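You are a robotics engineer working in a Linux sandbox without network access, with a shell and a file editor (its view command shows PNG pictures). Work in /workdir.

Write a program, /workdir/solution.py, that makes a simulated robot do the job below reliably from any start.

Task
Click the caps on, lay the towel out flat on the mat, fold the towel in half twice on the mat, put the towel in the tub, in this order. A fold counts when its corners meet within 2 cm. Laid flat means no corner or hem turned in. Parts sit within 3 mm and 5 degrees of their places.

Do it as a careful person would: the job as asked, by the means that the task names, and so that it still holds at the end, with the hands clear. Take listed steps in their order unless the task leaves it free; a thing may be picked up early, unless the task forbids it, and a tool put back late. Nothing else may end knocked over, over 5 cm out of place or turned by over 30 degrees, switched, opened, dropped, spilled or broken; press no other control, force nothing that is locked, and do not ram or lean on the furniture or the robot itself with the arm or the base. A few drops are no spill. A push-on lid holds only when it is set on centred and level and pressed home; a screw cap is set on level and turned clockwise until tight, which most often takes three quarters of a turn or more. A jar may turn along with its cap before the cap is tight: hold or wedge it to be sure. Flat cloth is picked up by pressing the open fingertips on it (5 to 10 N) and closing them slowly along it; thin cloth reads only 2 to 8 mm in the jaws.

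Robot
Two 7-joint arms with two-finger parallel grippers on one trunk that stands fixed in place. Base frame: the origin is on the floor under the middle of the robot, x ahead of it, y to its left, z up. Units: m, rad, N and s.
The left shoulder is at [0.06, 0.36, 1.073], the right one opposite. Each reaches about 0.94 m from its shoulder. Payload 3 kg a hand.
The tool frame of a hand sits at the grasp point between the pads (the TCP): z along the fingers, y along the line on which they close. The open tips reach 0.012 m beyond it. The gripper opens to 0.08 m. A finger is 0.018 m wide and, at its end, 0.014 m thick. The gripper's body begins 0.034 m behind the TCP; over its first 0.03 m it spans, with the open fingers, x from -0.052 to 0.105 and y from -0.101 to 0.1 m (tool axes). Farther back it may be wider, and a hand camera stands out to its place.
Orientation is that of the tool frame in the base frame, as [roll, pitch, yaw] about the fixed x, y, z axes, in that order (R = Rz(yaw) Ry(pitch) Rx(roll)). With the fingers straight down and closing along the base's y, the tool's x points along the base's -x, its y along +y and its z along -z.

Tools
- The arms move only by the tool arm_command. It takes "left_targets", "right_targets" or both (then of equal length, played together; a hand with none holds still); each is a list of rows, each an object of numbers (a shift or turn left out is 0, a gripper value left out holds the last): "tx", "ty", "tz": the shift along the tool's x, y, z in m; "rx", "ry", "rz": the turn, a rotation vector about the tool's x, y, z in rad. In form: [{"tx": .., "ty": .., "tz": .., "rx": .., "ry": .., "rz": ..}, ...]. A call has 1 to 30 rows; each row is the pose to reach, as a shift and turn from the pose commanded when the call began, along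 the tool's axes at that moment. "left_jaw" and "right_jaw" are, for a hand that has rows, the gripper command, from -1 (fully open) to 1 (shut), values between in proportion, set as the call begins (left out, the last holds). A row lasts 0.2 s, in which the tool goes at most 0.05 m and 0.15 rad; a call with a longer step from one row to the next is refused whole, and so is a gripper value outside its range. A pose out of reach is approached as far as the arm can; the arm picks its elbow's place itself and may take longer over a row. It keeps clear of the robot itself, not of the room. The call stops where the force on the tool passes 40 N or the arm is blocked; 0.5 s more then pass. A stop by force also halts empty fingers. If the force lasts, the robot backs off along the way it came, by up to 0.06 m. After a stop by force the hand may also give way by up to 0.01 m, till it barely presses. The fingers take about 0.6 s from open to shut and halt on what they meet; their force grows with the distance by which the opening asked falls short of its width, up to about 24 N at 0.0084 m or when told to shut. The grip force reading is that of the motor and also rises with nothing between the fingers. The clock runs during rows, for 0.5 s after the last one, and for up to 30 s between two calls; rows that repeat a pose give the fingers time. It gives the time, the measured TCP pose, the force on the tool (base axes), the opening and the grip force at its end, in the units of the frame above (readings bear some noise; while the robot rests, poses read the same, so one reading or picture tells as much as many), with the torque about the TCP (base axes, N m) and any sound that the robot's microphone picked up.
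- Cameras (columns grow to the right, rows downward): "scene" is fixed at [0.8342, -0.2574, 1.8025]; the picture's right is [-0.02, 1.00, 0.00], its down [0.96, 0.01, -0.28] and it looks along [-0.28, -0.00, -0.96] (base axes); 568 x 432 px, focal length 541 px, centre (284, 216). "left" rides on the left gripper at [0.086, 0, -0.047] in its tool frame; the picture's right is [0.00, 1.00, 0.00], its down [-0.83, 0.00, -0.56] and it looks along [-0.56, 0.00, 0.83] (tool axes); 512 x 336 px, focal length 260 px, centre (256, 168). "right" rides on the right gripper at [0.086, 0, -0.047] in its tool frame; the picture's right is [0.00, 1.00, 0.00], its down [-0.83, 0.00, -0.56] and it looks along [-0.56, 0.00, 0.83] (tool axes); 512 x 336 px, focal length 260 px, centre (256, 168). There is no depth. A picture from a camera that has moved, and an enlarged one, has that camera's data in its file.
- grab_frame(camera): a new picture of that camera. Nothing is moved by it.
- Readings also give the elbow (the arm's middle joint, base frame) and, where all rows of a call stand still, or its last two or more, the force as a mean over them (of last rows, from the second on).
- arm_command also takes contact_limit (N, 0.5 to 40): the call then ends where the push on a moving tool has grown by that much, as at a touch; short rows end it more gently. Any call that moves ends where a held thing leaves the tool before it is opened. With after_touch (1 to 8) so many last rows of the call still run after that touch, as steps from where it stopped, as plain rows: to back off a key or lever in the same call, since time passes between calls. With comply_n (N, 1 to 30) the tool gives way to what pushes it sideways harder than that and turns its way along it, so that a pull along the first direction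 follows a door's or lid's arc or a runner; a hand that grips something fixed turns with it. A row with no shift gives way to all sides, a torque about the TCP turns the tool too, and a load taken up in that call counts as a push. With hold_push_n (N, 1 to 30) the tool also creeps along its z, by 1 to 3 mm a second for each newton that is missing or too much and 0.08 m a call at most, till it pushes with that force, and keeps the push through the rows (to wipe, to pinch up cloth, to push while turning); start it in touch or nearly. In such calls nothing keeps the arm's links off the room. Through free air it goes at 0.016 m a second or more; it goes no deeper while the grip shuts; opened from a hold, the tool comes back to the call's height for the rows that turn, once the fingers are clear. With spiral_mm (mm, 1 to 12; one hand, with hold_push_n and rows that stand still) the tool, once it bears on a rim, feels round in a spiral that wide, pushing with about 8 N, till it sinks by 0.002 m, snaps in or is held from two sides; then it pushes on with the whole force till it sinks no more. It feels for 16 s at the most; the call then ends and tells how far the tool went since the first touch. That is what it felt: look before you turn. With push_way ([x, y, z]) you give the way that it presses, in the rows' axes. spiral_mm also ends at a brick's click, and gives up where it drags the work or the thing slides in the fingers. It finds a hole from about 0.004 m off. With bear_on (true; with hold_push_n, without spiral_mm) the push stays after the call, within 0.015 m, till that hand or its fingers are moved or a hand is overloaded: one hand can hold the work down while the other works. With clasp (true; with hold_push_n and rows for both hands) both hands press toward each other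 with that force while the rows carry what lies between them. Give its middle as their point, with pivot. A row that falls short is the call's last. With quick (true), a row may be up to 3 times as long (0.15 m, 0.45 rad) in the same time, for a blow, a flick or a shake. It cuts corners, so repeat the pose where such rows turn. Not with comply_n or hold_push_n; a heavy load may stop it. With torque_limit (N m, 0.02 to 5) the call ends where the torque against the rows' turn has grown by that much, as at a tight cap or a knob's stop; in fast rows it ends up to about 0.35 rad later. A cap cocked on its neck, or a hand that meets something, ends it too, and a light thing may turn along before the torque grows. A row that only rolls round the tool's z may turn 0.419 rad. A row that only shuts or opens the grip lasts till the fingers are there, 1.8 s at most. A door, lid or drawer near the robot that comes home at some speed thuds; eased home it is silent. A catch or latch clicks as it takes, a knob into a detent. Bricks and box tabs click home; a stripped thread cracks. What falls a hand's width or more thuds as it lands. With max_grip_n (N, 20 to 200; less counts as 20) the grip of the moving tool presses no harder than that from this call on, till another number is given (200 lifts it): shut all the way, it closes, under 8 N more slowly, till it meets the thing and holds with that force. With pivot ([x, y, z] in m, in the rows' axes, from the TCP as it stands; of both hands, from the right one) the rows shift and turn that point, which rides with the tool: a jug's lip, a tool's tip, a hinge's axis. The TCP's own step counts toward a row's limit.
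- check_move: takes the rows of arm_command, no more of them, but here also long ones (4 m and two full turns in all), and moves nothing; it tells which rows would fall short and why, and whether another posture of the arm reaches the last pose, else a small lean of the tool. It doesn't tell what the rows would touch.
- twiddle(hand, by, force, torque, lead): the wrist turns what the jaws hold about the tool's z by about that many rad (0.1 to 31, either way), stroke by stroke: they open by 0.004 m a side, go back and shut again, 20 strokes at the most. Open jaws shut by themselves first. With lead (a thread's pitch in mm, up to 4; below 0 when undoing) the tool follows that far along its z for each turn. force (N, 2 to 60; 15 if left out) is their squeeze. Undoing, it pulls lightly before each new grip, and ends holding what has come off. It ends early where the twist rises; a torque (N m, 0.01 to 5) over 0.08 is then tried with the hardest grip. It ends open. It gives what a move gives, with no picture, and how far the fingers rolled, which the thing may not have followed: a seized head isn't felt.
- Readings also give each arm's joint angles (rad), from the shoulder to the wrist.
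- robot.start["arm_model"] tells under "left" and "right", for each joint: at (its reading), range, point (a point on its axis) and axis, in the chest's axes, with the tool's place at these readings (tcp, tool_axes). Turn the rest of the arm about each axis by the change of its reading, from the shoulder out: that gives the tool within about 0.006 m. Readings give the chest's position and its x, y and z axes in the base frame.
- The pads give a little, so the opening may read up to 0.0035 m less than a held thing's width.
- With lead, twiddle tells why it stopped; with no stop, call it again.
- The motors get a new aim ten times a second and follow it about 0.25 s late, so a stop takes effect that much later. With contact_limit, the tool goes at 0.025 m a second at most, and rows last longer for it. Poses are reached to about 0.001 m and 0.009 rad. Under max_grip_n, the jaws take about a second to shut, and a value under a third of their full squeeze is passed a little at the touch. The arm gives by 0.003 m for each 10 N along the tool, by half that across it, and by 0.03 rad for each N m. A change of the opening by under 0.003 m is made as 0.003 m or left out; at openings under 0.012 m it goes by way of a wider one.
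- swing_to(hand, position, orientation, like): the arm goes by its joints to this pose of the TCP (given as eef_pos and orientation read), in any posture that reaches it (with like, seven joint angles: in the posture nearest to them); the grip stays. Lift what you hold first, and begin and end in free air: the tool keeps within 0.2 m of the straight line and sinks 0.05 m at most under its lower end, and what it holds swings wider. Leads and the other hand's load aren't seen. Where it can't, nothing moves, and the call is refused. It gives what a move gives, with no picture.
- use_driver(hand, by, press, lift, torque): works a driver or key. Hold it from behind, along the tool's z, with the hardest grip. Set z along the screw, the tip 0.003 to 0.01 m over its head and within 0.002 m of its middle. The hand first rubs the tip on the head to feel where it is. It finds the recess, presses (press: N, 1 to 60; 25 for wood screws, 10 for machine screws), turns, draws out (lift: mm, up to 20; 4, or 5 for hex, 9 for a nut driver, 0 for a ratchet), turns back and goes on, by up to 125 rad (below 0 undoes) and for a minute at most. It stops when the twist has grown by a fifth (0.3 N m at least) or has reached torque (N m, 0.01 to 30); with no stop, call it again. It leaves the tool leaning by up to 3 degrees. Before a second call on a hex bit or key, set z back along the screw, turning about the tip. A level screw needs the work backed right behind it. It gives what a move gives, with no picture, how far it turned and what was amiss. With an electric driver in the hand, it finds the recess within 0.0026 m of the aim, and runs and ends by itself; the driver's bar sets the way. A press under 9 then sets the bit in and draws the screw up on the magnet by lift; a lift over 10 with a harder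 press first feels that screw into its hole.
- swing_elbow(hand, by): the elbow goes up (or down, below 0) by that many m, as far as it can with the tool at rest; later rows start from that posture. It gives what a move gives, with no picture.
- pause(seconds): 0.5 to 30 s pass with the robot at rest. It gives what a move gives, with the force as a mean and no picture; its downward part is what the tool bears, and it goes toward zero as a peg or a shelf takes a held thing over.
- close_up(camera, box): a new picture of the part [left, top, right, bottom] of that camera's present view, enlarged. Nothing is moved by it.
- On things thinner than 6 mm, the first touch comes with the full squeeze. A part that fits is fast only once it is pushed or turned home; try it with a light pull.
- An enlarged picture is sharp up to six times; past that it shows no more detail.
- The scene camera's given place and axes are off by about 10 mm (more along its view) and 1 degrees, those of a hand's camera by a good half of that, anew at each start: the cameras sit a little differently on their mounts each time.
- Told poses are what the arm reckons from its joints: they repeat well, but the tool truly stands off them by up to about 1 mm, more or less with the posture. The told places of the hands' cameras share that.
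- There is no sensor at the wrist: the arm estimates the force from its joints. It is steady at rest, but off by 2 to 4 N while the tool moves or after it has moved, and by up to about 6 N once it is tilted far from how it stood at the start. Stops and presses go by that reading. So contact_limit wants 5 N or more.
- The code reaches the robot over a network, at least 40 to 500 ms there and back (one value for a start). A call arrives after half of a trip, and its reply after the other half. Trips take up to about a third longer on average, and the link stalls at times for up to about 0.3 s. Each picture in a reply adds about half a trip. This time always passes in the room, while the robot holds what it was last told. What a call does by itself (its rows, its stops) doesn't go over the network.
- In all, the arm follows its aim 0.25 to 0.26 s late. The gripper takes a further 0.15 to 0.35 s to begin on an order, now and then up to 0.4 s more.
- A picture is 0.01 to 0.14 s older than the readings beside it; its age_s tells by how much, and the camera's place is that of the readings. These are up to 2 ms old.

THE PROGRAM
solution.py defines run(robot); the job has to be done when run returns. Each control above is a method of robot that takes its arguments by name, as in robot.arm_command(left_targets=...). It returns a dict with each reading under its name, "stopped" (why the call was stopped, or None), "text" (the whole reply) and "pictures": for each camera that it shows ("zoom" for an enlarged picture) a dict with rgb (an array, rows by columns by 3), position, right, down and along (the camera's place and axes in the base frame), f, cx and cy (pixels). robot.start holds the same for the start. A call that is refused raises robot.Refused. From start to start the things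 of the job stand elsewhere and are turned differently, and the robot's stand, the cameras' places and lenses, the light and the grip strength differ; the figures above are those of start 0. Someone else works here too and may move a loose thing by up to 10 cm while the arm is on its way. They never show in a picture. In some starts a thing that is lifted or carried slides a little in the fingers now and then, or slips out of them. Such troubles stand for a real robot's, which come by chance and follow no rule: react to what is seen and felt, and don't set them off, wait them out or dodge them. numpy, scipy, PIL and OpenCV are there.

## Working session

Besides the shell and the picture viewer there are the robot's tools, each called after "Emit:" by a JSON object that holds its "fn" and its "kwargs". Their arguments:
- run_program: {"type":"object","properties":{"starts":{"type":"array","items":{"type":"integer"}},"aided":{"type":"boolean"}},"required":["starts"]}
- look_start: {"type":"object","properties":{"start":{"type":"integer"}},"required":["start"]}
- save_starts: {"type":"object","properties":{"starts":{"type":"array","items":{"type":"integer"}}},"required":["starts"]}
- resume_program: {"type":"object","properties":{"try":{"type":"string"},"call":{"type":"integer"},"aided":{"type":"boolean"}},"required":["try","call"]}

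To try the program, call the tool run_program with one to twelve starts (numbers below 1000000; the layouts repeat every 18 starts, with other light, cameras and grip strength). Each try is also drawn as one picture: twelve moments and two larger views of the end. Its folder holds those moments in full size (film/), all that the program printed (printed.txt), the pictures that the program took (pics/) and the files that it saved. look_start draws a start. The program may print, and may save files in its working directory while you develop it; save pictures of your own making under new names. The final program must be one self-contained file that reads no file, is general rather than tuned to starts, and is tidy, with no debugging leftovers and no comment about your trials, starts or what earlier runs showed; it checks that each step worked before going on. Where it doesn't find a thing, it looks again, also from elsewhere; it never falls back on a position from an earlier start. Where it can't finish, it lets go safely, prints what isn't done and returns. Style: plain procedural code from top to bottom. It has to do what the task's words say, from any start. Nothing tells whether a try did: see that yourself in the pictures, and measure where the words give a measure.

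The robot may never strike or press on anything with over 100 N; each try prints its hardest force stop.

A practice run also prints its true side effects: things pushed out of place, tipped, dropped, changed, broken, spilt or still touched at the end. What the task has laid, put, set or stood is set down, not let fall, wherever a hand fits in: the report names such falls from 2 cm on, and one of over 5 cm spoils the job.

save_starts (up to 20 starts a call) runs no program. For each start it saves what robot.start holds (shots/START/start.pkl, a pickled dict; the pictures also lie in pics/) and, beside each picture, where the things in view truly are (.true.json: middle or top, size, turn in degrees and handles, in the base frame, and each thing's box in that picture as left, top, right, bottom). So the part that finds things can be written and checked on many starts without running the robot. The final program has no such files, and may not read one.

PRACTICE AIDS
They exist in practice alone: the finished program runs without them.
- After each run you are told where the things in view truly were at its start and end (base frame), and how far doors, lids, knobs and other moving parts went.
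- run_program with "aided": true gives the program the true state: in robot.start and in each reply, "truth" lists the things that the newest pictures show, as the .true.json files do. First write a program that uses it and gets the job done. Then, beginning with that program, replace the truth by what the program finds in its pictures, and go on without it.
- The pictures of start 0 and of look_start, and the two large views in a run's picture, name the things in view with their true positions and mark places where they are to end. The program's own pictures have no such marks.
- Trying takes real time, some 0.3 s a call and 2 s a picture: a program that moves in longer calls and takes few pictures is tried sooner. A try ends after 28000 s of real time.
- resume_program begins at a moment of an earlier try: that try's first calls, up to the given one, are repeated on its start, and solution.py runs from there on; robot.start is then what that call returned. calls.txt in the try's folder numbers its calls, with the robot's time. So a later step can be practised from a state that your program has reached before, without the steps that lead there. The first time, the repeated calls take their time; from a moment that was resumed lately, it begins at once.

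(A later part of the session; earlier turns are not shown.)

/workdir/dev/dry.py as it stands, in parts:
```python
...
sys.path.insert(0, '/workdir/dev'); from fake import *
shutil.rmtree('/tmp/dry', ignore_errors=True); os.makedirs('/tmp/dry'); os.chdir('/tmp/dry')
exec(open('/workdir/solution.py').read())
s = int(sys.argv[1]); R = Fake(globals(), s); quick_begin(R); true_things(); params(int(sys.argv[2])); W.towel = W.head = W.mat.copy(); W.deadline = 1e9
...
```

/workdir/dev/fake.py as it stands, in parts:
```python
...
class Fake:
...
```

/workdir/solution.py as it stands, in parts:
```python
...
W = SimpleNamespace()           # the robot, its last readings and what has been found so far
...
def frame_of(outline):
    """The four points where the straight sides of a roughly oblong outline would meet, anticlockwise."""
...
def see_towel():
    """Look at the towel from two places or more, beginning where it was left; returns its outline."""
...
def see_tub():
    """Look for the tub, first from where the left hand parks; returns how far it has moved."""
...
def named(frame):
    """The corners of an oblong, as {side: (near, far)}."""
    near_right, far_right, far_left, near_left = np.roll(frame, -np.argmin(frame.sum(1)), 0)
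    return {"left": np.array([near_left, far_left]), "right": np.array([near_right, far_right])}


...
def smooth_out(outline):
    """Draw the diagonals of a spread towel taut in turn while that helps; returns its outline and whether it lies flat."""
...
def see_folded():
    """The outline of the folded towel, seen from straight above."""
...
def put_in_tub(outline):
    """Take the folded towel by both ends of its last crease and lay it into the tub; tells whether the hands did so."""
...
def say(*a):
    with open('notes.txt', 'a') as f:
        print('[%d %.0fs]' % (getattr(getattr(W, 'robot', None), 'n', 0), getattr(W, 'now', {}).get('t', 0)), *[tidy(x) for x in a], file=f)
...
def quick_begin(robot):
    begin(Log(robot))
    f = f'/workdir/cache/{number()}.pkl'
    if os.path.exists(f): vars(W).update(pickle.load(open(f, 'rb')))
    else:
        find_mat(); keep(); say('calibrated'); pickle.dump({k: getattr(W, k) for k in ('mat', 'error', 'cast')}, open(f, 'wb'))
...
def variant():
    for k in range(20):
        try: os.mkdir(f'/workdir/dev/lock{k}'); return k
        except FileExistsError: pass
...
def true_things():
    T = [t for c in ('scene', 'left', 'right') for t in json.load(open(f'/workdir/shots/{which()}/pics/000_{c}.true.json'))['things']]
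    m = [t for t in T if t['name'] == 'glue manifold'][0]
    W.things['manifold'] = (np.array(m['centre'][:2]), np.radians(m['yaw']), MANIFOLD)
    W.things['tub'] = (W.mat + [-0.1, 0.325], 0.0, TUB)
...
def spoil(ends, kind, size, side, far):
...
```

```bash
cd /workdir; cat > dev/dry2.py <<'E'
import os, sys, shutil, time
sys.path.insert(0, '/workdir/dev'); from fake import *
shutil.rmtree('/tmp/dry', ignore_errors=True); os.makedirs('/tmp/dry'); os.chdir('/tmp/dry')
exec(open('/workdir/solution.py').read())
s = int(sys.argv[1]); R = Fake(globals(), s); quick_begin(R); true_things(); W.towel = W.head = W.mat.copy(); W.deadline = 1e9; W.order = 1; W.beyonds = (0.012, -0.004)
see_tub()
R.poly = box(-0.16, 0.133, -0.147, 0.147); ends = named(frame_of(see_towel()))
spoil(ends, 'under', 0.03, 'left', 0); spoil(ends, 'top', 0.03, 'left', 1)
R.poly = np.array([[-0.16, -0.147], [0.09, -0.147], [0.133, -0.104], [0.133, 0.147], [-0.16, 0.147]]); print(smooth_out(see_towel())[1])
R.poly = box(-0.15, 0.0, -0.035, 0.115); W.towel = W.mat + [-0.07, 0.04]; print(put_in_tub(see_folded()))
print(open('notes.txt').read()[-3500:])
E
timeout 500 python3 dev/dry2.py 0 2>&1 | tail -70 | cut -c1-160
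```

```text
False
True
[2 3s] tub [-0.1    0.325] 0.001868 ()
[18 27s] ridge 2.5 l z2.0 F0.0 gap3.5 
[27 38s] stroke l y-0.8 l0.0 g0 s3 F[0. 0. 0.]
[28 39s] true spoilt None
[36 49s] pinch X [-0.  0.] 0 lean0.8 l z2.0 F0.0 gap3.5 
[46 61s] stroke l y-2.8 l0.8 g0 s3 F[0. 0. 0.]
[47 62s] true spoilt None
[55 75s] SEEN 0.997 [292. 292. 291. 290.] [ 0.  0.  0. 29.] bow 20.0 off 159
[55 75s] unroll 0.0291 0.012
[55 75s] true before None
[60 85s] stroke r y2.4 l0.0 g0 s70 F[0. 0. 0.]
[68 95s] true unrolled None
[73 103s] stroke r y-0.3 l0.0 g0 s32 F[0. 0. 0.]
[81 113s] true mended None
[81 113s] SEEN 0.997 [292. 292. 291. 290.] [ 0.  0.  0. 29.] bow 20.0 off 159
[81 113s] unroll 0.0291 -0.004
[81 113s] true before None
[86 123s] stroke r y-0.8 l0.0 g0 s70 F[0. 0. 0.]
[94 133s] true unrolled None
[99 142s] stroke r y-0.3 l0.0 g0 s32 F[0. 0. 0.]
[107 152s] true mended None
[107 152s] SEEN 0.997 [292. 292. 291. 290.] [ 0.  0.  0. 29.] bow 20.0 off 159
[107 152s] unroll 0.0291 0.012
[107 152s] true before None
[112 162s] stroke r y2.4 l0.0 g0 s70 F[0. 0. 0.]
[120 172s] true unrolled None
[125 180s] stroke r y-0.3 l0.0 g0 s32 F[0. 0. 0.]
[133 190s] true mended None
[133 190s] SEEN 0.997 [292. 292. 291. 290.] [ 0.  0.  0. 29.] bow 20.0 off 159
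[143 203s] tub [-0.1    0.325] 0.001868 ()
[143 203s] NO ROOM -0.004036
[153 219s] scooped l z5.5 F0.0 gap3.5 
[153 219s] scooped r z5.5 F0.0 gap3.5 
[153 219s] scooped unseen
[154 222s] hungB unseen
[155 225s] laidB unseen
[156 229s] hungC unseen
[157 232s] laidC unseen
[158 236s] hungD unseen
[159 239s] laidD unseen
[160 243s] hungE unseen
[161 245s] laidE unseen
[162 249s] hungA unseen
[163 251s] laidA unseen
[164 255s] hungB unseen
[165 258s] laidB unseen
```

Emit:
{"fn": "run_program", "kwargs": {"starts": [0,1,5,11,14,8,2,4,6,17,9,15], "aided": true}}

```text
start 0: the program ran to its end; ended at 583 s after 317 calls; force stops 2, the hardest at 40 N; side effects: none; picture: runs/091_start0/film.png
truly, at the start (base frame, m): glue manifold middle [0.608, -0.524, 0.763], turned 174.0 degrees; yellow port cap middle [0.719, -0.497, 0.749], turned -79.0 degrees; yellow port cap middle [0.585, -0.6, 0.749], turned -129.0 degrees; yellow port cap middle [0.468, -0.465, 0.749], turned 120.0 degrees; yellow port cap middle [0.453, -0.558, 0.749], turned -37.0 degrees; towel middle [0.77, 0.027, 0.756], its own corners [[0.745, 0.028, 0.741], [0.714, -0.04, 0.756], [0.729, 0.003, 0.777], [0.832, 0.138, 0.741]], 28% lying open; mat top [0.64, -0.255, 0.741], turned -90.0 degrees; tub middle [0.54, 0.07, 0.765], turned -90.0 degrees; burnt screen middle [0.89, -0.095, 0.765], turned -90.0 degrees; new screen middle [0.875, -0.155, 0.765], turned -90.0 degrees; screen retainer middle [0.92, -0.035, 0.745], turned -90.0 degrees
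truly, at the end (base frame, m): glue manifold middle [0.608, -0.524, 0.763], turned 174.0 degrees; yellow port cap middle [0.719, -0.497, 0.749], turned -79.0 degrees; yellow port cap middle [0.585, -0.6, 0.749], turned -129.0 degrees; yellow port cap middle [0.468, -0.465, 0.749], turned 120.0 degrees; yellow port cap middle [0.453, -0.558, 0.749], turned -37.0 degrees; towel middle [0.547, 0.075, 0.748], its own corners [[0.499, -0.001, 0.75], [0.491, -0.003, 0.748], [0.474, -0.002, 0.748], [0.472, 0.006, 0.745]], 27% lying open; mat top [0.64, -0.255, 0.741], turned -90.0 degrees; tub top [0.54, 0.07, 0.744], turned -90.0 degrees; tub middle [0.54, 0.07, 0.765], turned -90.0 degrees

start 1: the program ran to its end; ended at 627 s after 362 calls; force stops 11, the hardest at 40 N; side effects: none; picture: runs/091_start1/film.png
truly, at the start (base frame, m): glue manifold middle [0.603, -0.413, 0.763], turned -91.0 degrees; yellow port cap middle [0.523, -0.399, 0.749], turned -16.0 degrees; yellow port cap middle [0.415, -0.439, 0.749], turned 48.0 degrees; yellow port cap middle [0.362, -0.449, 0.749], turned -148.0 degrees; yellow port cap middle [0.371, -0.409, 0.749], turned 178.0 degrees; towel middle [0.683, 0.158, 0.756], its own corners [[0.659, 0.152, 0.741], [0.666, 0.093, 0.78], [0.669, 0.089, 0.774], [0.68, 0.276, 0.741]], 28% lying open; mat top [0.54, -0.155, 0.741], turned -90.0 degrees; tub top [0.44, 0.17, 0.744], turned -90.0 degrees; tub middle [0.44, 0.17, 0.765], turned -90.0 degrees; scrap tray middle [0.72, -0.425, 0.755], turned -90.0 degrees; filter bell middle [0.785, -0.295, 0.777], turned -90.0 degrees; black thumb nut middle [0.815, -0.36, 0.749], turned -90.0 degrees; rubber stamp middle [0.49, 0.455, 0.918], turned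 -90.0 degrees; burnt screen middle [0.79, 0.005, 0.765], turned -90.0 degrees; new screen middle [0.775, -0.055, 0.765], turned -90.0 degrees; test record slip middle [0.375, 0.44, 0.881], its own corners [[0.325, 0.474, 0.88], [0.325, 0.406, 0.881], [0.425, 0.406, 0.88], [0.425, 0.474, 0.88]], 100% lying open
truly, at the end (base frame, m): glue manifold middle [0.603, -0.413, 0.763], turned -91.0 degrees; yellow port cap middle [0.523, -0.399, 0.749], turned -16.0 degrees; yellow port cap middle [0.415, -0.439, 0.749], turned 48.0 degrees; yellow port cap middle [0.362, -0.449, 0.749], turned -148.0 degrees; yellow port cap middle [0.371, -0.409, 0.749], turned 178.0 degrees; towel middle [0.445, 0.174, 0.75], its own corners [[0.375, 0.109, 0.754], [0.385, 0.097, 0.745], [0.37, 0.15, 0.745], [0.373, 0.161, 0.745]], 25% lying open; mat top [0.54, -0.155, 0.741], turned -90.0 degrees; tub top [0.44, 0.17, 0.744], turned -90.0 degrees; test record slip middle [0.375, 0.44, 0.881], its own corners [[0.325, 0.474, 0.88], [0.325, 0.406, 0.881], [0.425, 0.406, 0.88], [0.425, 0.474, 0.88]], 100% lying open; rubber stamp middle [0.49, 0.455, 0.918], turned -90.0 degrees; scrap tray middle [0.72, -0.425, 0.755], turned -90.0 degrees; tub middle [0.44, 0.17, 0.765], turned -90.0 degrees; filter bell middle [0.785, -0.295, 0.777], turned -90.0 degrees

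start 5: the program ran to its end; ended at 527 s after 304 calls; force stops 10, the hardest at 40 N; side effects: none; picture: runs/091_start5/film.png
truly, at the start (base frame, m): glue manifold middle [0.558, -0.52, 0.763], turned 146.0 degrees; yellow port cap middle [0.441, -0.486, 0.749], turned 22.0 degrees; yellow port cap middle [0.448, -0.55, 0.749], turned -56.0 degrees; yellow port cap middle [0.367, -0.464, 0.749], turned -34.0 degrees; yellow port cap middle [0.37, -0.515, 0.749], turned 44.0 degrees; towel middle [0.698, 0.085, 0.755], its own corners [[0.678, 0.092, 0.741], [0.652, 0.017, 0.745], [0.658, 0.039, 0.749], [0.776, 0.183, 0.741]], 29% lying open; mat top [0.54, -0.255, 0.741], turned -90.0 degrees; tub top [0.44, 0.07, 0.744], turned -90.0 degrees; new screen middle [0.775, -0.155, 0.765], turned -90.0 degrees; burnt screen middle [0.79, -0.095, 0.765], turned -90.0 degrees; tub middle [0.44, 0.07, 0.765], turned -90.0 degrees; screen retainer middle [0.82, -0.035, 0.745], turned -90.0 degrees; glue filter base middle [0.795, -0.27, 0.803], turned -90.0 degrees; filter bell middle [0.785, -0.395, 0.777], turned -90.0 degrees
truly, at the end (base frame, m): glue manifold middle [0.558, -0.52, 0.763], turned 146.0 degrees; yellow port cap middle [0.441, -0.486, 0.749], turned 22.0 degrees; yellow port cap middle [0.448, -0.55, 0.749], turned -56.0 degrees; yellow port cap middle [0.367, -0.464, 0.749], turned -34.0 degrees; yellow port cap middle [0.37, -0.515, 0.749], turned 44.0 degrees; towel middle [0.465, -0.208, 0.746], its own corners [[0.395, -0.277, 0.747], [0.394, -0.274, 0.742], [0.409, -0.296, 0.748], [0.401, -0.276, 0.742]], 27% lying open; mat top [0.54, -0.255, 0.741], turned -90.0 degrees; tub top [0.44, 0.07, 0.744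], turned -90.0 degrees; test record slip middle [0.375, 0.34, 0.881], its own corners [[0.325, 0.374, 0.88], [0.325, 0.306, 0.881], [0.425, 0.306, 0.88], [0.425, 0.374, 0.88]], 100% lying open; rubber stamp middle [0.49, 0.355, 0.918], turned -90.0 degrees; test record slip middle [0.379, 0.412, 0.881], its own corners [[0.329, 0.446, 0.88], [0.329, 0.378, 0.88], [0.429, 0.378, 0.88], [0.429, 0.446, 0.88]], 100% lying open; ink pad middle [0.485, 0.455, 0.886], turned -88.0 degrees; bronze bush middle [0.59, 0.435, 0.912], slid to 0.0 (shut 0.0, open 0.01); stem guide block middle [0.59, 0.435, 0.895], turned -96.0 degrees; scrap tray middle [0.72, -0.525, 0.755], turned -90.0 degrees; tub middle [0.44, 0.07, 0.765], turned -90.0 degrees
truly, parts that move: bronze bush slides from 0 (shut) to 10 (open) mm: 0 at the start, 0 to 0 on the way, 0 at the end

start 11: the program ran to its end; ended at 575 s after 322 calls; force stops 7, the hardest at 40 N; side effects: none; picture: runs/091_start11/film.png
truly, at the start (base frame, m): glue manifold middle [0.615, -0.455, 0.763], turned 180.0 degrees; yellow port cap middle [0.508, -0.468, 0.749], turned 63.0 degrees; yellow port cap middle [0.428, -0.509, 0.749], turned -159.0 degrees; yellow port cap middle [0.672, -0.406, 0.749], turned -114.0 degrees; yellow port cap middle [0.582, -0.528, 0.749], turned 164.0 degrees; towel middle [0.732, 0.121, 0.756], its own corners [[0.71, 0.115, 0.741], [0.7, 0.067, 0.757], [0.713, 0.048, 0.754], [0.735, 0.238, 0.741]], 28% lying open; mat top [0.59, -0.205, 0.741], turned -90.0 degrees; tub top [0.49, 0.12, 0.744], turned -90.0 degrees; tub middle [0.49, 0.12, 0.765], turned -90.0 degrees; test record slip middle [0.425, 0.39, 0.881], its own corners [[0.375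, 0.424, 0.88], [0.375, 0.356, 0.881], [0.475, 0.356, 0.88], [0.475, 0.424, 0.88]], 100% lying open; scrap tray middle [0.77, -0.475, 0.755], turned -90.0 degrees; filter bell middle [0.835, -0.345, 0.777], turned -90.0 degrees
truly, at the end (base frame, m): glue manifold middle [0.615, -0.455, 0.763], turned 180.0 degrees; yellow port cap middle [0.508, -0.468, 0.749], turned 63.0 degrees; yellow port cap middle [0.428, -0.509, 0.749], turned -159.0 degrees; yellow port cap middle [0.672, -0.406, 0.749], turned -114.0 degrees; yellow port cap middle [0.582, -0.528, 0.749], turned 164.0 degrees; towel middle [0.489, 0.12, 0.748], its own corners [[0.419, 0.061, 0.756], [0.429, 0.045, 0.757], [0.417, 0.044, 0.746], [0.417, 0.05, 0.745]], 26% lying open; mat top [0.59, -0.205, 0.741], turned -90.0 degrees; tub top [0.49, 0.12, 0.744], turned -90.0 degrees; tub middle [0.49, 0.12, 0.765], turned -90.0 degrees; scrap tray middle [0.77, -0.475, 0.755], turned -90.0 degrees

start 14: the program ran to its end; ended at 638 s after 299 calls; force stops 5, the hardest at 40 N; side effects: none; picture: runs/091_start14/film.png
truly, at the start (base frame, m): glue manifold middle [0.454, -0.49, 0.763], turned 92.0 degrees; yellow port cap middle [0.579, -0.521, 0.749], turned 92.0 degrees; yellow port cap middle [0.635, -0.436, 0.749], turned -162.0 degrees; yellow port cap middle [0.399, -0.492, 0.749], turned 37.0 degrees; yellow port cap middle [0.587, -0.446, 0.749], turned 100.0 degrees; towel middle [0.733, 0.128, 0.758], its own corners [[0.714, 0.118, 0.741], [0.708, 0.055, 0.756], [0.716, 0.069, 0.768], [0.732, 0.246, 0.741]], 26% lying open; mat top [0.59, -0.205, 0.741], turned -90.0 degrees; tub top [0.49, 0.12, 0.744], turned -90.0 degrees; tub middle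 [0.49, 0.12, 0.765], turned -90.0 degrees
truly, at the end (base frame, m): glue manifold middle [0.454, -0.49, 0.763], turned 92.0 degrees; yellow port cap middle [0.579, -0.521, 0.749], turned 92.0 degrees; yellow port cap middle [0.635, -0.436, 0.749], turned -162.0 degrees; yellow port cap middle [0.399, -0.492, 0.749], turned 37.0 degrees; yellow port cap middle [0.587, -0.446, 0.749], turned 100.0 degrees; towel middle [0.492, 0.118, 0.748], its own corners [[0.438, 0.043, 0.759], [0.434, 0.041, 0.75], [0.418, 0.043, 0.752], [0.415, 0.053, 0.747]], 27% lying open; mat top [0.59, -0.205, 0.741], turned -90.0 degrees; tub top [0.49, 0.12, 0.744], turned -90.0 degrees; tub middle [0.49, 0.12, 0.765], turned -90.0 degrees; scrap tray middle [0.77, -0.475, 0.755], turned -90.0 degrees

start 8: the program ran to its end; ended at 645 s after 327 calls; force stops 5, the hardest at 40 N; side effects: none; picture: runs/091_start8/film.png
truly, at the start (base frame, m): glue manifold middle [0.451, -0.539, 0.763], turned -9.0 degrees; yellow port cap middle [0.357, -0.612, 0.749], turned 35.0 degrees; yellow port cap middle [0.571, -0.567, 0.749], turned 46.0 degrees; yellow port cap middle [0.414, -0.646, 0.749], turned 119.0 degrees; yellow port cap middle [0.546, -0.642, 0.749], turned 9.0 degrees; towel middle [0.588, -0.02, 0.755], its own corners [[0.57, -0.016, 0.741], [0.535, -0.076, 0.755], [0.553, -0.078, 0.753], [0.633, 0.084, 0.741]], 28% lying open; mat top [0.49, -0.305, 0.741], turned -90.0 degrees; tub top [0.39, 0.02, 0.744], turned -90.0 degrees; tub middle [0.39, 0.02, 0.765], turned -90.0 degrees; rubber stamp middle [0.44, 0.305, 0.918], turned -90.0 degrees; scrap tray middle [0.67, -0.575, 0.755], turned -90.0 degrees; burnt screen middle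 [0.74, -0.145, 0.765], turned -90.0 degrees; filter bell middle [0.735, -0.445, 0.777], turned -90.0 degrees; new screen middle [0.725, -0.205, 0.765], turned -90.0 degrees; test record slip middle [0.325, 0.29, 0.881], its own corners [[0.275, 0.324, 0.88], [0.275, 0.256, 0.881], [0.375, 0.256, 0.88], [0.375, 0.324, 0.88]], 100% lying open; screen retainer middle [0.77, -0.085, 0.745], turned -90.0 degrees
truly, at the end (base frame, m): glue manifold middle [0.451, -0.539, 0.763], turned -9.0 degrees; yellow port cap middle [0.357, -0.612, 0.749], turned 35.0 degrees; yellow port cap middle [0.571, -0.567, 0.749], turned 46.0 degrees; yellow port cap middle [0.414, -0.646, 0.749], turned 119.0 degrees; yellow port cap middle [0.546, -0.642, 0.749], turned 9.0 degrees; towel middle [0.461, -0.268, 0.745], its own corners [[0.407, -0.34, 0.751], [0.401, -0.341, 0.746], [0.38, -0.335, 0.745], [0.381, -0.324, 0.742]], 27% lying open; mat top [0.49, -0.305, 0.741], turned -90.0 degrees; tub top [0.39, 0.02, 0.744], turned -90.0 degrees; rubber stamp middle [0.44, 0.305, 0.918], turned -90.0 degrees; test record slip middle [0.325, 0.29, 0.881], its own corners [[0.275, 0.324, 0.88], [0.275, 0.256, 0.881], [0.375, 0.256, 0.88], [0.375, 0.324, 0.88]], 100% lying open; test record slip middle [0.329, 0.362, 0.881], its own corners [[0.279, 0.396, 0.88], [0.279, 0.328, 0.88], [0.379, 0.328, 0.88], [0.379, 0.396, 0.88]], 100% lying open; ink pad middle [0.435, 0.405, 0.886], turned -88.0 degrees; test record slip middle [0.325, 0.434, 0.881], its own corners [[0.275, 0.468, 0.88], [0.275, 0.4, 0.88], [0.375, 0.4, 0.88], [0.375, 0.468, 0.88]], 100% lying open; stem guide block middle [0.54, 0.385, 0.895], turned -96.0 degrees; scrap tray middle [0.67, -0.575, 0.755], turned -90.0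 degrees; filter bell middle [0.735, -0.445, 0.777], turned -90.0 degrees

start 2: the program ran to its end; ended at 630 s after 359 calls; force stops 0; side effects: none; picture: runs/091_start2/film.png
truly, at the start (base frame, m): glue manifold middle [0.472, -0.353, 0.764], turned -76.0 degrees; yellow port cap middle [0.345, -0.493, 0.749], turned -166.0 degrees; yellow port cap middle [0.463, -0.461, 0.749], turned 159.0 degrees; yellow port cap middle [0.516, -0.494, 0.749], turned -116.0 degrees; yellow port cap middle [0.598, -0.404, 0.749], turned 155.0 degrees; towel middle [0.661, 0.234, 0.758], its own corners [[0.644, 0.229, 0.741], [0.655, 0.162, 0.757], [0.633, 0.174, 0.763], [0.666, 0.358, 0.741]], 26% lying open; mat top [0.54, -0.155, 0.741], turned -90.0 degrees; tub top [0.44, 0.17, 0.744], turned -90.0 degrees; tub middle [0.44, 0.17, 0.765], turned -90.0 degrees; scrap tray middle [0.72, -0.425, 0.755], turned -90.0 degrees; filter bell middle [0.785, -0.295, 0.777], turned -90.0 degrees
truly, at the end (base frame, m): glue manifold middle [0.473, -0.353, 0.764], turned -75.0 degrees; yellow port cap middle [0.345, -0.493, 0.749], turned -166.0 degrees; yellow port cap middle [0.463, -0.461, 0.749], turned 159.0 degrees; yellow port cap middle [0.516, -0.494, 0.749], turned -116.0 degrees; yellow port cap middle [0.598, -0.404, 0.749], turned 155.0 degrees; towel middle [0.443, 0.171, 0.753], its own corners [[0.374, 0.105, 0.758], [0.383, 0.112, 0.745], [0.376, 0.118, 0.745], [0.375, 0.134, 0.746]], 25% lying open; mat top [0.54, -0.155, 0.741], turned -90.0 degrees; tub top [0.44, 0.17, 0.744], turned -90.0 degrees; test record slip middle [0.375, 0.44, 0.881], its own corners [[0.325, 0.474, 0.88], [0.325, 0.406, 0.881], [0.425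, 0.406, 0.88], [0.425, 0.474, 0.88]], 100% lying open; scrap tray middle [0.72, -0.425, 0.755], turned -90.0 degrees; tub middle [0.44, 0.17, 0.765], turned -90.0 degrees; filter bell middle [0.785, -0.295, 0.777], turned -90.0 degrees

start 4: the program ran to its end; ended at 380 s after 203 calls; force stops 7, the hardest at 40 N; side effects: none; picture: runs/091_start4/film.png
truly, at the start (base frame, m): glue manifold middle [0.511, -0.686, 0.763], turned -92.0 degrees; yellow port cap middle [0.326, -0.628, 0.749], turned 34.0 degrees; yellow port cap middle [0.4, -0.68, 0.749], turned -173.0 degrees; yellow port cap middle [0.38, -0.747, 0.749], turned 62.0 degrees; yellow port cap middle [0.321, -0.747, 0.749], turned 97.0 degrees; towel middle [0.605, -0.123, 0.755], its own corners [[0.588, -0.118, 0.741], [0.568, -0.193, 0.743], [0.555, -0.166, 0.759], [0.669, -0.017, 0.741]], 28% lying open; mat top [0.49, -0.405, 0.741], turned -90.0 degrees; tub top [0.39, -0.08, 0.744], turned -90.0 degrees; burnt screen middle [0.74, -0.245, 0.765], turned -90.0 degrees; tub middle [0.39, -0.08, 0.765], turned -90.0 degrees; screen retainer middle [0.77, -0.185, 0.745], turned -90.0 degrees; new screen middle [0.725, -0.305, 0.765], turned -90.0 degrees; filter bell middle [0.735, -0.545, 0.777], turned -90.0 degrees; glue filter base middle [0.745, -0.42, 0.803], turned -90.0 degrees; scrap tray middle [0.67, -0.675, 0.755], turned -90.0 degrees
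truly, at the end (base frame, m): glue manifold middle [0.511, -0.686, 0.763], turned -92.0 degrees; yellow port cap middle [0.326, -0.628, 0.749], turned 34.0 degrees; yellow port cap middle [0.4, -0.68, 0.749], turned -173.0 degrees; yellow port cap middle [0.38, -0.747, 0.749], turned 62.0 degrees; yellow port cap middle [0.321, -0.747, 0.749], turned 97.0 degrees; towel middle [0.463, -0.364, 0.746], its own corners [[0.392, -0.429, 0.749], [0.401, -0.442, 0.744], [0.396, -0.44, 0.744], [0.392, -0.424, 0.743]], 26% lying open; mat top [0.49, -0.405, 0.741], turned -90.0 degrees; tub top [0.39, -0.08, 0.744], turned -90.0 degrees; test record slip middle [0.325, 0.19, 0.881], its own corners [[0.275, 0.224, 0.88], [0.275, 0.156, 0.881], [0.375, 0.156, 0.88], [0.375, 0.224, 0.88]], 100% lying open; test record slip middle [0.329, 0.262, 0.881], its own corners [[0.279, 0.296, 0.88], [0.279, 0.228, 0.88], [0.379, 0.228, 0.88], [0.379, 0.296, 0.88]], 100% lying open; scrap tray middle [0.67, -0.675, 0.755], turned -90.0 degrees; filter bell middle [0.735, -0.545, 0.777], turned -90.0 degrees; tub middle [0.39, -0.08, 0.765], turned -90.0 degrees; black thumb nut middle [0.765, -0.61, 0.749], turned -90.0 degrees; glue filter base middle [0.745, -0.42, 0.803], turned -90.0 degrees

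start 6: the program ran to its end; ended at 469 s after 253 calls; force stops 12, the hardest at 40 N; side effects: none; picture: runs/091_start6/film.png
truly, at the start (base frame, m): glue manifold middle [0.509, -0.645, 0.763], turned -156.0 degrees; yellow port cap middle [0.399, -0.646, 0.749], turned 127.0 degrees; yellow port cap middle [0.591, -0.726, 0.749], turned -78.0 degrees; yellow port cap middle [0.301, -0.748, 0.749], turned 177.0 degrees; yellow port cap middle [0.512, -0.74, 0.749], turned -138.0 degrees; towel middle [0.624, -0.042, 0.755], its own corners [[0.601, -0.036, 0.741], [0.562, -0.103, 0.748], [0.595, -0.05, 0.765], [0.691, 0.048, 0.741]], 28% lying open; mat top [0.49, -0.405, 0.741], turned -90.0 degrees; tub top [0.39, -0.08, 0.744], turned -90.0 degrees; tub middle [0.39, -0.08, 0.765], turned -90.0 degrees; burnt screen middle [0.74, -0.245, 0.765], turned -90.0 degrees; screen retainer middle [0.77, -0.185, 0.745], turned -90.0 degrees; new screen middle [0.725, -0.305, 0.765], turned -90.0 degrees; test record slip middle [0.329, 0.262, 0.881], its own corners [[0.279, 0.296, 0.88], [0.279, 0.228, 0.88], [0.379, 0.228, 0.88], [0.379, 0.296, 0.88]], 100% lying open
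truly, at the end (base frame, m): glue manifold middle [0.509, -0.645, 0.763], turned -156.0 degrees; yellow port cap middle [0.399, -0.646, 0.749], turned 127.0 degrees; yellow port cap middle [0.591, -0.726, 0.749], turned -78.0 degrees; yellow port cap middle [0.512, -0.74, 0.749], turned -138.0 degrees; towel middle [0.458, -0.362, 0.746], its own corners [[0.378, -0.419, 0.75], [0.385, -0.438, 0.742], [0.393, -0.437, 0.742], [0.383, -0.409, 0.742]], 27% lying open; mat top [0.49, -0.405, 0.741], turned -90.0 degrees; tub top [0.39, -0.08, 0.744], turned -90.0 degrees; rubber stamp middle [0.44, 0.205, 0.918], turned -90.0 degrees; test record slip middle [0.325, 0.19, 0.881], its own corners [[0.275, 0.224, 0.88], [0.275, 0.156, 0.881], [0.375, 0.156, 0.88], [0.375, 0.224, 0.88]], 100% lying open; test record slip middle [0.329, 0.262, 0.881], its own corners [[0.279, 0.296, 0.88], [0.279, 0.228, 0.88], [0.379, 0.228, 0.88], [0.379, 0.296, 0.88]], 100% lying open; scrap tray middle [0.67, -0.675, 0.755], turned -90.0 degrees; filter bell middle [0.735, -0.545, 0.777], turned -90.0 degrees; tub middle [0.39, -0.08, 0.765], turned -90.0 degrees; black thumb nut middle [0.765, -0.61, 0.749], turned -90.0 degrees; glue filter base middle [0.745, -0.42, 0.803], turned -90.0 degrees

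start 17: the program ran to its end; ended at 513 s after 241 calls; force stops 2, the hardest at 40 N; side effects: none; picture: runs/091_start17/film.png
truly, at the start (base frame, m): glue manifold middle [0.686, -0.446, 0.763], turned -135.0 degrees; yellow port cap middle [0.533, -0.4, 0.749], turned 4.0 degrees; yellow port cap middle [0.457, -0.408, 0.749], turned 148.0 degrees; yellow port cap middle [0.572, -0.359, 0.749], turned -165.0 degrees; yellow port cap middle [0.524, -0.499, 0.749], turned 76.0 degrees; towel middle [0.749, 0.189, 0.756], its own corners [[0.728, 0.186, 0.741], [0.739, 0.105, 0.758], [0.706, 0.155, 0.765], [0.796, 0.308, 0.741]], 28% lying open; mat top [0.64, -0.155, 0.741], turned -90.0 degrees; tub middle [0.54, 0.17, 0.765], turned -90.0 degrees; burnt screen middle [0.89, 0.005, 0.765], turned -90.0 degrees; new screen middle [0.875, -0.055, 0.765], turned -90.0 degrees; screen retainer middle [0.92, 0.065, 0.745], turned -90.0 degrees; glue filter base middle [0.895, -0.17, 0.803], turned -90.0 degrees; filter bell middle [0.885, -0.295, 0.777], turned -90.0 degrees
truly, at the end (base frame, m): glue manifold middle [0.686, -0.446, 0.763], turned -135.0 degrees; yellow port cap middle [0.533, -0.4, 0.749], turned 4.0 degrees; yellow port cap middle [0.457, -0.408, 0.749], turned 148.0 degrees; yellow port cap middle [0.572, -0.359, 0.749], turned -165.0 degrees; yellow port cap middle [0.524, -0.499, 0.749], turned 76.0 degrees; towel middle [0.549, 0.174, 0.748], its own corners [[0.488, 0.106, 0.75], [0.493, 0.092, 0.747], [0.486, 0.094, 0.746], [0.485, 0.097, 0.745]], 27% lying open; mat top [0.64, -0.155, 0.741], turned -90.0 degrees; tub top [0.54, 0.17, 0.744], turned -90.0 degrees; tub middle [0.54, 0.17, 0.765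], turned -90.0 degrees

start 9: the program ran to its end; ended at 541 s after 296 calls; force stops 1, the hardest at 40 N; side effects: none; picture: runs/091_start9/film.png
truly, at the start (base frame, m): glue manifold middle [0.58, -0.519, 0.763], turned -151.0 degrees; yellow port cap middle [0.47, -0.557, 0.749], turned -110.0 degrees; yellow port cap middle [0.372, -0.393, 0.749], turned 66.0 degrees; yellow port cap middle [0.572, -0.432, 0.749], turned -64.0 degrees; yellow port cap middle [0.418, -0.428, 0.749], turned 24.0 degrees; towel middle [0.69, 0.085, 0.755], its own corners [[0.668, 0.085, 0.741], [0.657, 0.012, 0.749], [0.654, 0.031, 0.752], [0.738, 0.179, 0.741]], 27% lying open; mat top [0.59, -0.205, 0.741], turned -90.0 degrees; tub top [0.49, 0.12, 0.744], turned -90.0 degrees; tub middle [0.49, 0.12, 0.765], turned -90.0 degrees; test record slip middle [0.425, 0.39, 0.881], its own corners [[0.375, 0.424, 0.88], [0.375, 0.356, 0.881], [0.475, 0.356, 0.88], [0.475, 0.424, 0.88]], 100% lying open; rubber stamp middle [0.54, 0.405, 0.918], turned -90.0 degrees; test record slip middle [0.429, 0.462, 0.881], its own corners [[0.379, 0.496, 0.88], [0.379, 0.428, 0.88], [0.479, 0.428, 0.88], [0.479, 0.496, 0.88]], 100% lying open
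truly, at the end (base frame, m): glue manifold middle [0.58, -0.519, 0.763], turned -151.0 degrees; yellow port cap middle [0.47, -0.557, 0.749], turned -110.0 degrees; yellow port cap middle [0.372, -0.393, 0.749], turned 66.0 degrees; yellow port cap middle [0.572, -0.432, 0.749], turned -64.0 degrees; yellow port cap middle [0.418, -0.428, 0.749], turned 24.0 degrees; towel middle [0.496, 0.122, 0.748], its own corners [[0.428, 0.044, 0.746], [0.428, 0.053, 0.747], [0.446, 0.044, 0.756], [0.438, 0.046, 0.757]], 27% lying open; mat top [0.59, -0.205, 0.741], turned -90.0 degrees; tub top [0.49, 0.12, 0.744], turned -90.0 degrees; test record slip middle [0.425, 0.39, 0.881], its own corners [[0.375, 0.424, 0.88], [0.375, 0.356, 0.881], [0.475, 0.356, 0.88], [0.475, 0.424, 0.88]], 100% lying open; test record slip middle [0.429, 0.462, 0.881], its own corners [[0.379, 0.496, 0.88], [0.379, 0.428, 0.88], [0.479, 0.428, 0.88], [0.479, 0.496, 0.88]], 100% lying open; rubber stamp middle [0.54, 0.405, 0.918], turned -90.0 degrees; test record slip middle [0.425, 0.534, 0.881], its own corners [[0.375, 0.568, 0.88], [0.375, 0.5, 0.88], [0.475, 0.5, 0.88], [0.475, 0.568, 0.88]], 100% lying open; tub middle [0.49, 0.12, 0.765], turned -90.0 degrees; scrap tray middle [0.77, -0.475, 0.755], turned -90.0 degrees

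start 15: the program ran to its end; ended at 681 s after 314 calls; force stops 0; side effects: shop towel is still touched; picture: runs/091_start15/film.png
truly, at the start (base frame, m): glue manifold middle [0.549, -0.657, 0.763], turned 98.0 degrees; yellow port cap middle [0.64, -0.639, 0.749], turned -30.0 degrees; yellow port cap middle [0.411, -0.626, 0.749], turned -138.0 degrees; yellow port cap middle [0.359, -0.708, 0.749], turned -63.0 degrees; yellow port cap middle [0.471, -0.627, 0.749], turned 5.0 degrees; towel middle [0.711, -0.031, 0.755], its own corners [[0.69, -0.037, 0.741], [0.692, -0.111, 0.743], [0.672, -0.082, 0.761], [0.751, 0.063, 0.741]], 28% lying open; mat top [0.54, -0.355, 0.741], turned -90.0 degrees; tub top [0.44, -0.03, 0.744], turned -90.0 degrees; rubber stamp middle [0.49, 0.255, 0.918], turned -90.0 degrees; tub middle [0.44, -0.03, 0.765], turned -90.0 degrees; test record slip middle [0.375, 0.24, 0.881], its own corners [[0.325, 0.274, 0.88], [0.325, 0.206, 0.881], [0.425, 0.206, 0.88], [0.425, 0.274, 0.88]], 100% lying open; stem guide block middle [0.59, 0.335, 0.895], turned -96.0 degrees; scrap tray middle [0.72, -0.625, 0.755], turned -90.0 degrees; filter bell middle [0.785, -0.495, 0.777], turned -90.0 degrees; burnt screen middle [0.79, -0.195, 0.765], turned -90.0 degrees; screen retainer middle [0.82, -0.135, 0.745], turned -90.0 degrees
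truly, at the end (base frame, m): glue manifold middle [0.549, -0.657, 0.763], turned 98.0 degrees; yellow port cap middle [0.64, -0.639, 0.749], turned -30.0 degrees; yellow port cap middle [0.411, -0.626, 0.749], turned -138.0 degrees; yellow port cap middle [0.359, -0.708, 0.749], turned -63.0 degrees; yellow port cap middle [0.471, -0.627, 0.749], turned 5.0 degrees; towel middle [0.604, -0.096, 0.753], its own corners [[0.6, -0.269, 0.775], [0.63, -0.12, 0.752], [0.69, -0.014, 0.75], [0.587, -0.077, 0.743]], 32% lying open; mat top [0.54, -0.355, 0.741], turned -90.0 degrees; tub top [0.44, -0.03, 0.744], turned -90.0 degrees; new screen middle [0.775, -0.255, 0.765], turned -90.0 degrees; burnt screen middle [0.79, -0.195, 0.765], turned -90.0 degrees; glue filter base middle [0.795, -0.37, 0.803], turned -90.0 degrees; tub middle [0.44, -0.03, 0.765], turned -90.0 degrees; screen retainer middle [0.82, -0.135, 0.745], turned -90.0 degrees; filter bell middle [0.785, -0.495, 0.777], turned -90.0 degrees; scrap tray middle [0.72, -0.625, 0.755], turned -90.0 degrees; black thumb nut middle [0.815, -0.56, 0.749], turned -90.0 degrees
```

```bash
cd /workdir; python3 dev/brief.py runs/091_*; for s in 0 1 11 14 2 17 9; do echo "== $s"; grep -E "FOLD2|scooped|hung[A-E]|laid[A-E]|TUB M" runs/091_start$s/notes.txt | cut -d']' -f2; done
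```

```text
091_start0 one@19 r2.4 aslant@34 hem@55 c.933/t0 c.987/t0 c1.01/t0 FLAT@116z3,2,2,2 l2.7 c1.00/t18 c1.00/t13 c1.01/t0 c1.02/t0 FLAT@214z3,2,2,2 o-1.7 o0.0 l2.4 r2.4 S(150,296,0.98) b0 b9 l4.1 r2.0 P(148,151,0.95) FOLD247 Sl5.1 Sr4.8 T(151,164,0.90) TUB28 DONE@316
091_start1 one@19 r2.3 aslant@34 hem@54 c.920/t0 c.959/t0 c1.02/t0 FLAT@122z2,2,2,2 r2.3 c1.00/t36 U36 c.988/t0 c1.00/t0 c1.01/t0 FLAT@232z2,9,2,2 o-0.6 o-0.2 l2.5 r2.5 S(151,298,0.97) b0 b9 l4.0 r6.5 P(149,152,0.94) FOLD213 Sl9.5 Sr9.5 REGRIP12 Sl4.0 Sr4.0 T(147,155,0.93) TUB65 DONE@361
091_start11 one@19 r3.2 aslant@34 hem@53 c.944/t0 c1.00/t0 c1.02/t0 FLAT@122z3,4,2,2 r3.2 c1.01/t24 U24 c1.02/t0 c1.02/t0 c1.02/t0 FLAT@222z3,2,2,2 o1.0 o0.5 l2.4 r2.8 S(152,298,0.96) b0 b10 l4.2 r8.4 P(148,152,0.95) FOLD218 Sl7.0 Sr8.4 T(148,153,0.96) TUB19 DONE@321
091_start14 one@19 r2.4 aslant@34 hem@55 c.965/t0 c1.01/t0 c1.03/t0 FLAT@115z5,3,11,2 l0.0 l0.0 l0.0 c1.02/t0 c1.02/t0 c1.03/t0 FLAT@195z5,4,7,2 o0.5 o-1.8 l2.5 r2.5 S(151,300,0.97) b0 b8 l3.9 r2.1 P(149,155,0.95) FOLD216 Sl5.4 Sr3.7 T(152,164,0.90) TUB27 DONE@298
091_start15 one@21 one@41 None@46 one@66 r3.5 aslant@81 hem@102 c.638/t105 hem@134 c.652/t114 hem@166 c.626/t128 CARRY@197 hem@201 one@224 one@242 tips@261 None@267 one@292 None@297 cap
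091_start17 one@19 r2.5 aslant@34 hem@53 c.917/t0 c.949/t0 c1.01/t0 FLAT@115z2,5,2,2 o-0.1 o0.5 l2.5 r2.5 S(152,298,0.95) b0 b10 l4.7 r2.2 P(150,154,0.96) FOLD214 Sl9.0 Sr5.8 REGRIP13 Sl4.0 Sr5.0 T(150,152,0.96) TUB15 DONE@240
091_start2 one@19 r2.5 aslant@34 hem@55 c.925/t0 c.985/t0 c1.02/t0 c1.02/t0 c1.03/t0 hem@199 c.998/t0 c1.01/t0 c1.02/t0 FLAT@259z2,3,2,5 o-0.0 o-1.5 l2.5 r2.5 S(152,296,0.96) b0 b10 l4.7 r2.1 P(149,154,0.95) FOLD213 Sl8.9 Sr10.3 T(149,154,0.91) TUB31 DONE@358
091_start4 one@19 r2.5 aslant@35 hem@55 c.923/t0 c.988/t0 c1.01/t0 FLAT@122z2,5,13,2 o5.0 o1.3 l2.2 r8.5 S(153,297,0.95) b0 b5 b6 b7 REFUSED@175 l3.2 r2.3 P(151,158,0.93) FOLD220 FAILED@201
091_start5 one@19 r2.5 aslant@34 hem@53 c.980/t0 c1.00/t0 c1.01/t0 FLAT@116z6,5,2,3 c.977/t25 U24 c.946/t0 c1.00/t0 c1.00/t0 FLAT@238z5,6,9,2 o-1.6 o-1.5 l2.5 r2.5 S(154,297,0.94) b0 b10 l3.1 r3.1 P(153,163,0.89) FOLD227 FAILED@303
091_start6 one@19 r0.0 r8.5 aslant@42 hem@62 c.915/t0 c.963/t0 c.978/t0 c.983/t0 c.997/t0 FLAT@176z2,3,2,2 o-0.1 o0.5 l2.2 r2.2 S(152,297,0.96) b0 b0 b7 l2.2 r2.2 l3.3 P(152,163,0.91) FOLD229 FAILED@252
091_start8 one@19 r2.5 aslant@34 hem@53 c.933/t0 c.962/t0 c.989/t0 c1.00/t0 FLAT@143z3,3,2,4 l2.5 c1.00/t22 U22 c1.01/t0 c1.01/t0 c1.01/t0 FLAT@256z3,3,2,6 o-1.3 o-1.9 l0.0 r2.5 l2.5 S(151,297,0.96) b0 b9 l4.3 r1.9 P(151,162,0.89) FOLD231 FAILED@326
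091_start9 one@21 one@41 r2.4 aslant@56 hem@75 c.941/t15 c.950/t12 c.991/t3 c1.00/t5 c1.00/t6 FLAT@190z2,2,2,2 o-2.7 o2.6 l2.4 r2.4 S(151,298,0.97) b0 b6 b10 l4.0 r1.9 P(150,151,0.95) FOLD216 Sl5.3 Sr11.8 T(152,159,0.91) TUB22 DONE@295
== 0
 FOLD2 MAX47 -151,-28,7 -156,-26,2 -143,-21,2 -133,14,15
 scooped l z5.5 F3.8 gap5.1 
 scooped r z7.2 F5.5 gap4.8 
 scooped MAX45 -151,-26,9 -155,-25,2 -143,-21,2 -133,13,15
 hungA MAX19 -148,234,22 -155,237,19 -163,244,16 -161,246,31
 laidA MAX21 -150,246,9 -152,247,5 -159,251,5 -161,264,5
 hungB MAX29 -141,194,25 -156,202,19 -165,210,18 -162,212,26
 laidB MAX18 -144,253,11 -150,249,8 -160,250,8 -161,257,5
 hungC MAX30 -143,191,24 -157,198,19 -168,207,18 -165,209,24
 laidC MAX21 -149,251,12 -152,249,8 -165,252,9 -167,260,5
 hungD MAX26 -146,184,43 -158,188,38 -171,191,37 -168,195,44
 laidD MAX23 -146,252,14 -152,250,9 -166,252,9 -167,259,5
 hungE MAX28 -140,232,23 -152,233,18 -168,233,17 -165,237,23
 laidE MAX33 -137,256,10 -146,253,6 -168,260,7 -166,271,5
 hungB MAX32 -140,192,25 -153,202,19 -170,201,18 -164,206,25
 laidB MAX27 -141,253,10 -149,251,8 -166,252,8 -167,260,5
 TUB MAX28 -141,253,10 -149,251,8 -166,252,8 -168,260,5
== 1
 FOLD2 MAX13 -150,-30,10 -153,-30,4 -150,-25,4 -149,-19,2
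 scooped l z5.7 F1.1 gap9.5 
 scooped r z6.7 F1.8 gap9.5 
 scooped MAX11 -155,-23,10 -152,-30,4 -148,-28,3 -149,-19,2
 scooped l z5.2 F7.0 gap4.0 
 scooped r z5.4 F5.6 gap4.0 
 scooped MAX15 -156,-19,10 -150,-31,3 -147,-28,3 -149,-19,2
 hungB MAX24 -170,170,39 -168,176,23 -171,181,19 -167,182,18
 laidB MAX18 -168,267,14 -163,250,8 -167,250,7 -167,252,5
 hungC MAX18 -165,297,9 -161,279,8 -165,280,7 -164,281,5
 laidC MAX15 -168,266,9 -161,252,6 -168,260,7 -167,262,5
 hungD MAX17 -165,293,9 -160,276,7 -166,284,7 -165,285,5
 laidD MAX8 -167,282,9 -165,280,8 -168,278,6 -166,286,5
 hungE MAX9 -166,283,9 -164,282,8 -167,279,6 -166,288,5
 laidE MAX54 -167,273,16 -157,263,5 -171,305,5 -167,317,5
 hungA MAX67 -163,291,7 -155,274,5 -163,331,5 -160,341,5
 laidA MAX19 -164,263,20 -153,252,8 -162,249,7 -156,253,5
 hungB MAX17 -160,290,11 -151,275,8 -160,276,7 -153,279,5
 laidB MAX64 -165,263,15 -155,252,5 -171,304,5 -168,315,5
 TUB MAX65 -165,264,14 -155,252,5 -170,305,5 -167,316,5
== 11
 FOLD2 MAX18 -149,-33,13 -147,-31,10 -154,-27,3 -153,-19,2
 scooped l z6.6 F8.9 gap7.0 
 scooped r z5.5 F3.0 gap8.4 
 scooped MAX13 -158,-22,10 -148,-29,9 -155,-25,3 -153,-19,2
 hungD MAX45 -164,169,58 -158,187,37 -170,207,34 -168,208,37
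 laidD MAX18 -175,269,17 -166,253,18 -179,255,6 -177,260,5
 hungE MAX27 -166,234,44 -155,230,20 -172,243,19 -169,244,21
 laidE MAX21 -174,269,16 -160,255,17 -175,257,6 -173,267,5
 hungA MAX28 -167,233,42 -148,230,21 -171,245,17 -166,246,19
 laidA MAX27 -177,268,18 -163,246,14 -180,260,6 -175,269,5
 hungB MAX51 -162,170,42 -157,192,20 -172,215,19 -165,214,19
 laidB MAX19 -173,268,15 -162,252,18 -176,253,6 -173,257,5
 hungC MAX46 -166,171,44 -161,189,21 -173,210,19 -170,210,21
 laidC MAX17 -170,265,15 -161,251,17 -173,252,6 -172,256,5
 hungB MAX41 -166,177,42 -160,192,20 -173,209,17 -170,210,20
 laidB MAX20 -171,268,15 -161,251,17 -173,250,6 -173,256,5
 TUB MAX19 -171,267,16 -161,251,17 -173,250,6 -173,256,5
== 14
 FOLD2 MAX16 -150,-34,10 -158,-34,7 -148,-32,4 -150,-21,2
 scooped l z5.9 F3.0 gap5.4 
 scooped r z6.8 F4.4 gap3.7 
 scooped MAX18 -144,-37,10 -153,-39,6 -148,-33,4 -150,-21,3
 hungE MAX28 -141,230,22 -157,233,17 -169,229,17 -168,235,23
 laidE MAX25 -154,252,21 -155,250,9 -169,253,12 -171,265,7
 hungA MAX30 -140,229,22 -149,231,18 -170,229,16 -169,234,23
 laidA MAX29 -153,245,20 -152,245,8 -171,247,10 -172,262,6
 hungB MAX43 -140,177,25 -151,194,18 -171,193,17 -170,209,24
 laidB MAX28 -150,248,20 -151,246,9 -172,248,12 -173,259,7
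 hungC MAX42 -142,180,25 -152,195,18 -171,194,17 -172,210,24
 laidC MAX28 -150,249,20 -155,245,9 -171,248,12 -174,258,7
 hungD MAX38 -142,173,44 -154,183,37 -171,180,38 -174,195,43
 laidD MAX30 -149,249,21 -155,246,9 -173,249,12 -175,258,7
 hungB MAX43 -142,176,24 -155,192,18 -173,192,18 -174,205,23
 laidB MAX28 -151,249,19 -156,246,10 -172,247,12 -175,258,7
 TUB MAX27 -152,248,19 -156,246,10 -172,248,12 -175,258,7
== 2
 FOLD2 MAX13 -149,-29,7 -154,-33,3 -150,-27,3 -147,-22,2
 scooped l z5.5 F6.9 gap8.9 
 scooped r z5.5 F5.0 gap10.3 
 scooped MAX13 -153,-26,6 -154,-33,3 -149,-29,3 -147,-22,2
 hungB MAX29 -170,183,39 -166,196,18 -172,203,18 -170,203,21
 laidB MAX22 -166,269,9 -159,248,7 -164,252,6 -163,258,5
 hungC MAX21 -163,304,9 -159,283,7 -164,287,6 -162,292,5
 laidC MAX40 -169,273,5 -156,300,7 -166,306,6 -164,313,5
 hungD MAX25 -167,296,5 -155,307,7 -164,314,6 -162,321,5
 laidD MAX15 -163,314,9 -158,302,6 -165,303,5 -164,316,5
 hungE MAX14 -160,321,8 -157,311,6 -164,313,5 -161,325,5
 laidE MAX14 -175,282,9 -167,274,7 -175,275,5 -174,286,5
 hungA MAX15 -168,300,9 -162,289,6 -169,292,5 -168,303,5
 laidA MAX16 -170,274,9 -169,264,5 -176,269,5 -172,280,5
 hungB MAX17 -165,303,9 -165,292,5 -171,297,5 -166,309,5
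 laidB MAX30 -170,270,17 -161,275,5 -168,282,5 -167,298,5
 TUB MAX31 -166,261,18 -157,268,5 -164,274,5 -165,290,6
== 17
 FOLD2 MAX14 -148,-33,8 -155,-34,2 -145,-30,4 -146,-23,2
 scooped l z5.8 F5.0 gap9.0 
 scooped r z6.4 F7.3 gap5.8 
 scooped MAX13 -150,-29,9 -153,-34,2 -145,-29,3 -146,-23,2
 scooped l z4.9 F2.2 gap4.0 
 scooped r z8.1 F8.0 gap5.0 
 scooped MAX15 -156,-25,9 -153,-37,2 -145,-31,3 -146,-23,2
 hungE MAX23 -158,232,41 -158,237,21 -163,238,19 -160,241,21
 laidE MAX23 -156,266,9 -146,252,5 -157,258,5 -157,273,5
 hungA MAX23 -158,233,41 -157,237,20 -166,238,19 -158,241,21
 laidA MAX15 -151,260,10 -149,245,6 -156,250,6 -152,260,5
 hungB MAX35 -157,175,41 -159,200,22 -167,202,20 -159,204,21
 laidB MAX16 -150,264,10 -147,248,7 -153,250,7 -150,253,5
 hungC MAX34 -159,177,41 -161,201,22 -169,203,22 -164,205,22
 laidC MAX17 -153,263,10 -148,247,7 -152,249,7 -152,251,5
 hungD MAX25 -160,175,60 -163,186,41 -169,188,40 -167,190,42
 laidD MAX16 -150,264,10 -147,248,7 -153,249,6 -154,253,5
 hungB MAX32 -159,176,41 -161,199,22 -169,200,21 -167,202,23
 laidB MAX16 -151,262,11 -146,247,7 -152,249,7 -153,252,5
 TUB MAX15 -152,261,10 -147,247,7 -154,249,6 -155,252,5
== 9
 FOLD2 MAX16 -149,-30,2 -146,-22,2 -149,-34,13 -151,-31,12
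 scooped l z5.8 F4.2 gap5.3 
 scooped r z5.6 F4.4 gap11.8 
 scooped MAX15 -148,-30,2 -146,-22,2 -149,-33,12 -151,-31,11
 hungA MAX28 -167,248,21 -165,247,24 -144,231,23 -155,227,22
 laidA MAX30 -165,250,5 -166,264,7 -145,243,14 -154,246,16
 hungB MAX30 -167,206,21 -162,205,24 -144,186,23 -158,183,25
 laidB MAX21 -161,247,7 -163,255,7 -145,247,16 -153,250,17
 hungC MAX32 -167,209,21 -164,208,24 -145,185,25 -159,183,26
 laidC MAX20 -162,247,8 -164,255,8 -147,248,18 -151,250,19
 hungD MAX29 -167,191,37 -165,191,42 -145,172,44 -157,169,45
 laidD MAX25 -163,247,7 -164,256,7 -142,248,16 -152,251,19
 hungE MAX27 -166,241,19 -163,241,24 -141,230,24 -154,227,22
 laidE MAX35 -165,253,5 -168,272,9 -142,249,14 -153,252,18
 hungB MAX30 -168,206,20 -162,205,23 -144,188,24 -157,185,24
 laidB MAX24 -162,247,5 -162,256,6 -142,248,18 -150,250,20
 TUB MAX22 -162,247,6 -162,256,7 -144,247,16 -152,249,17
```

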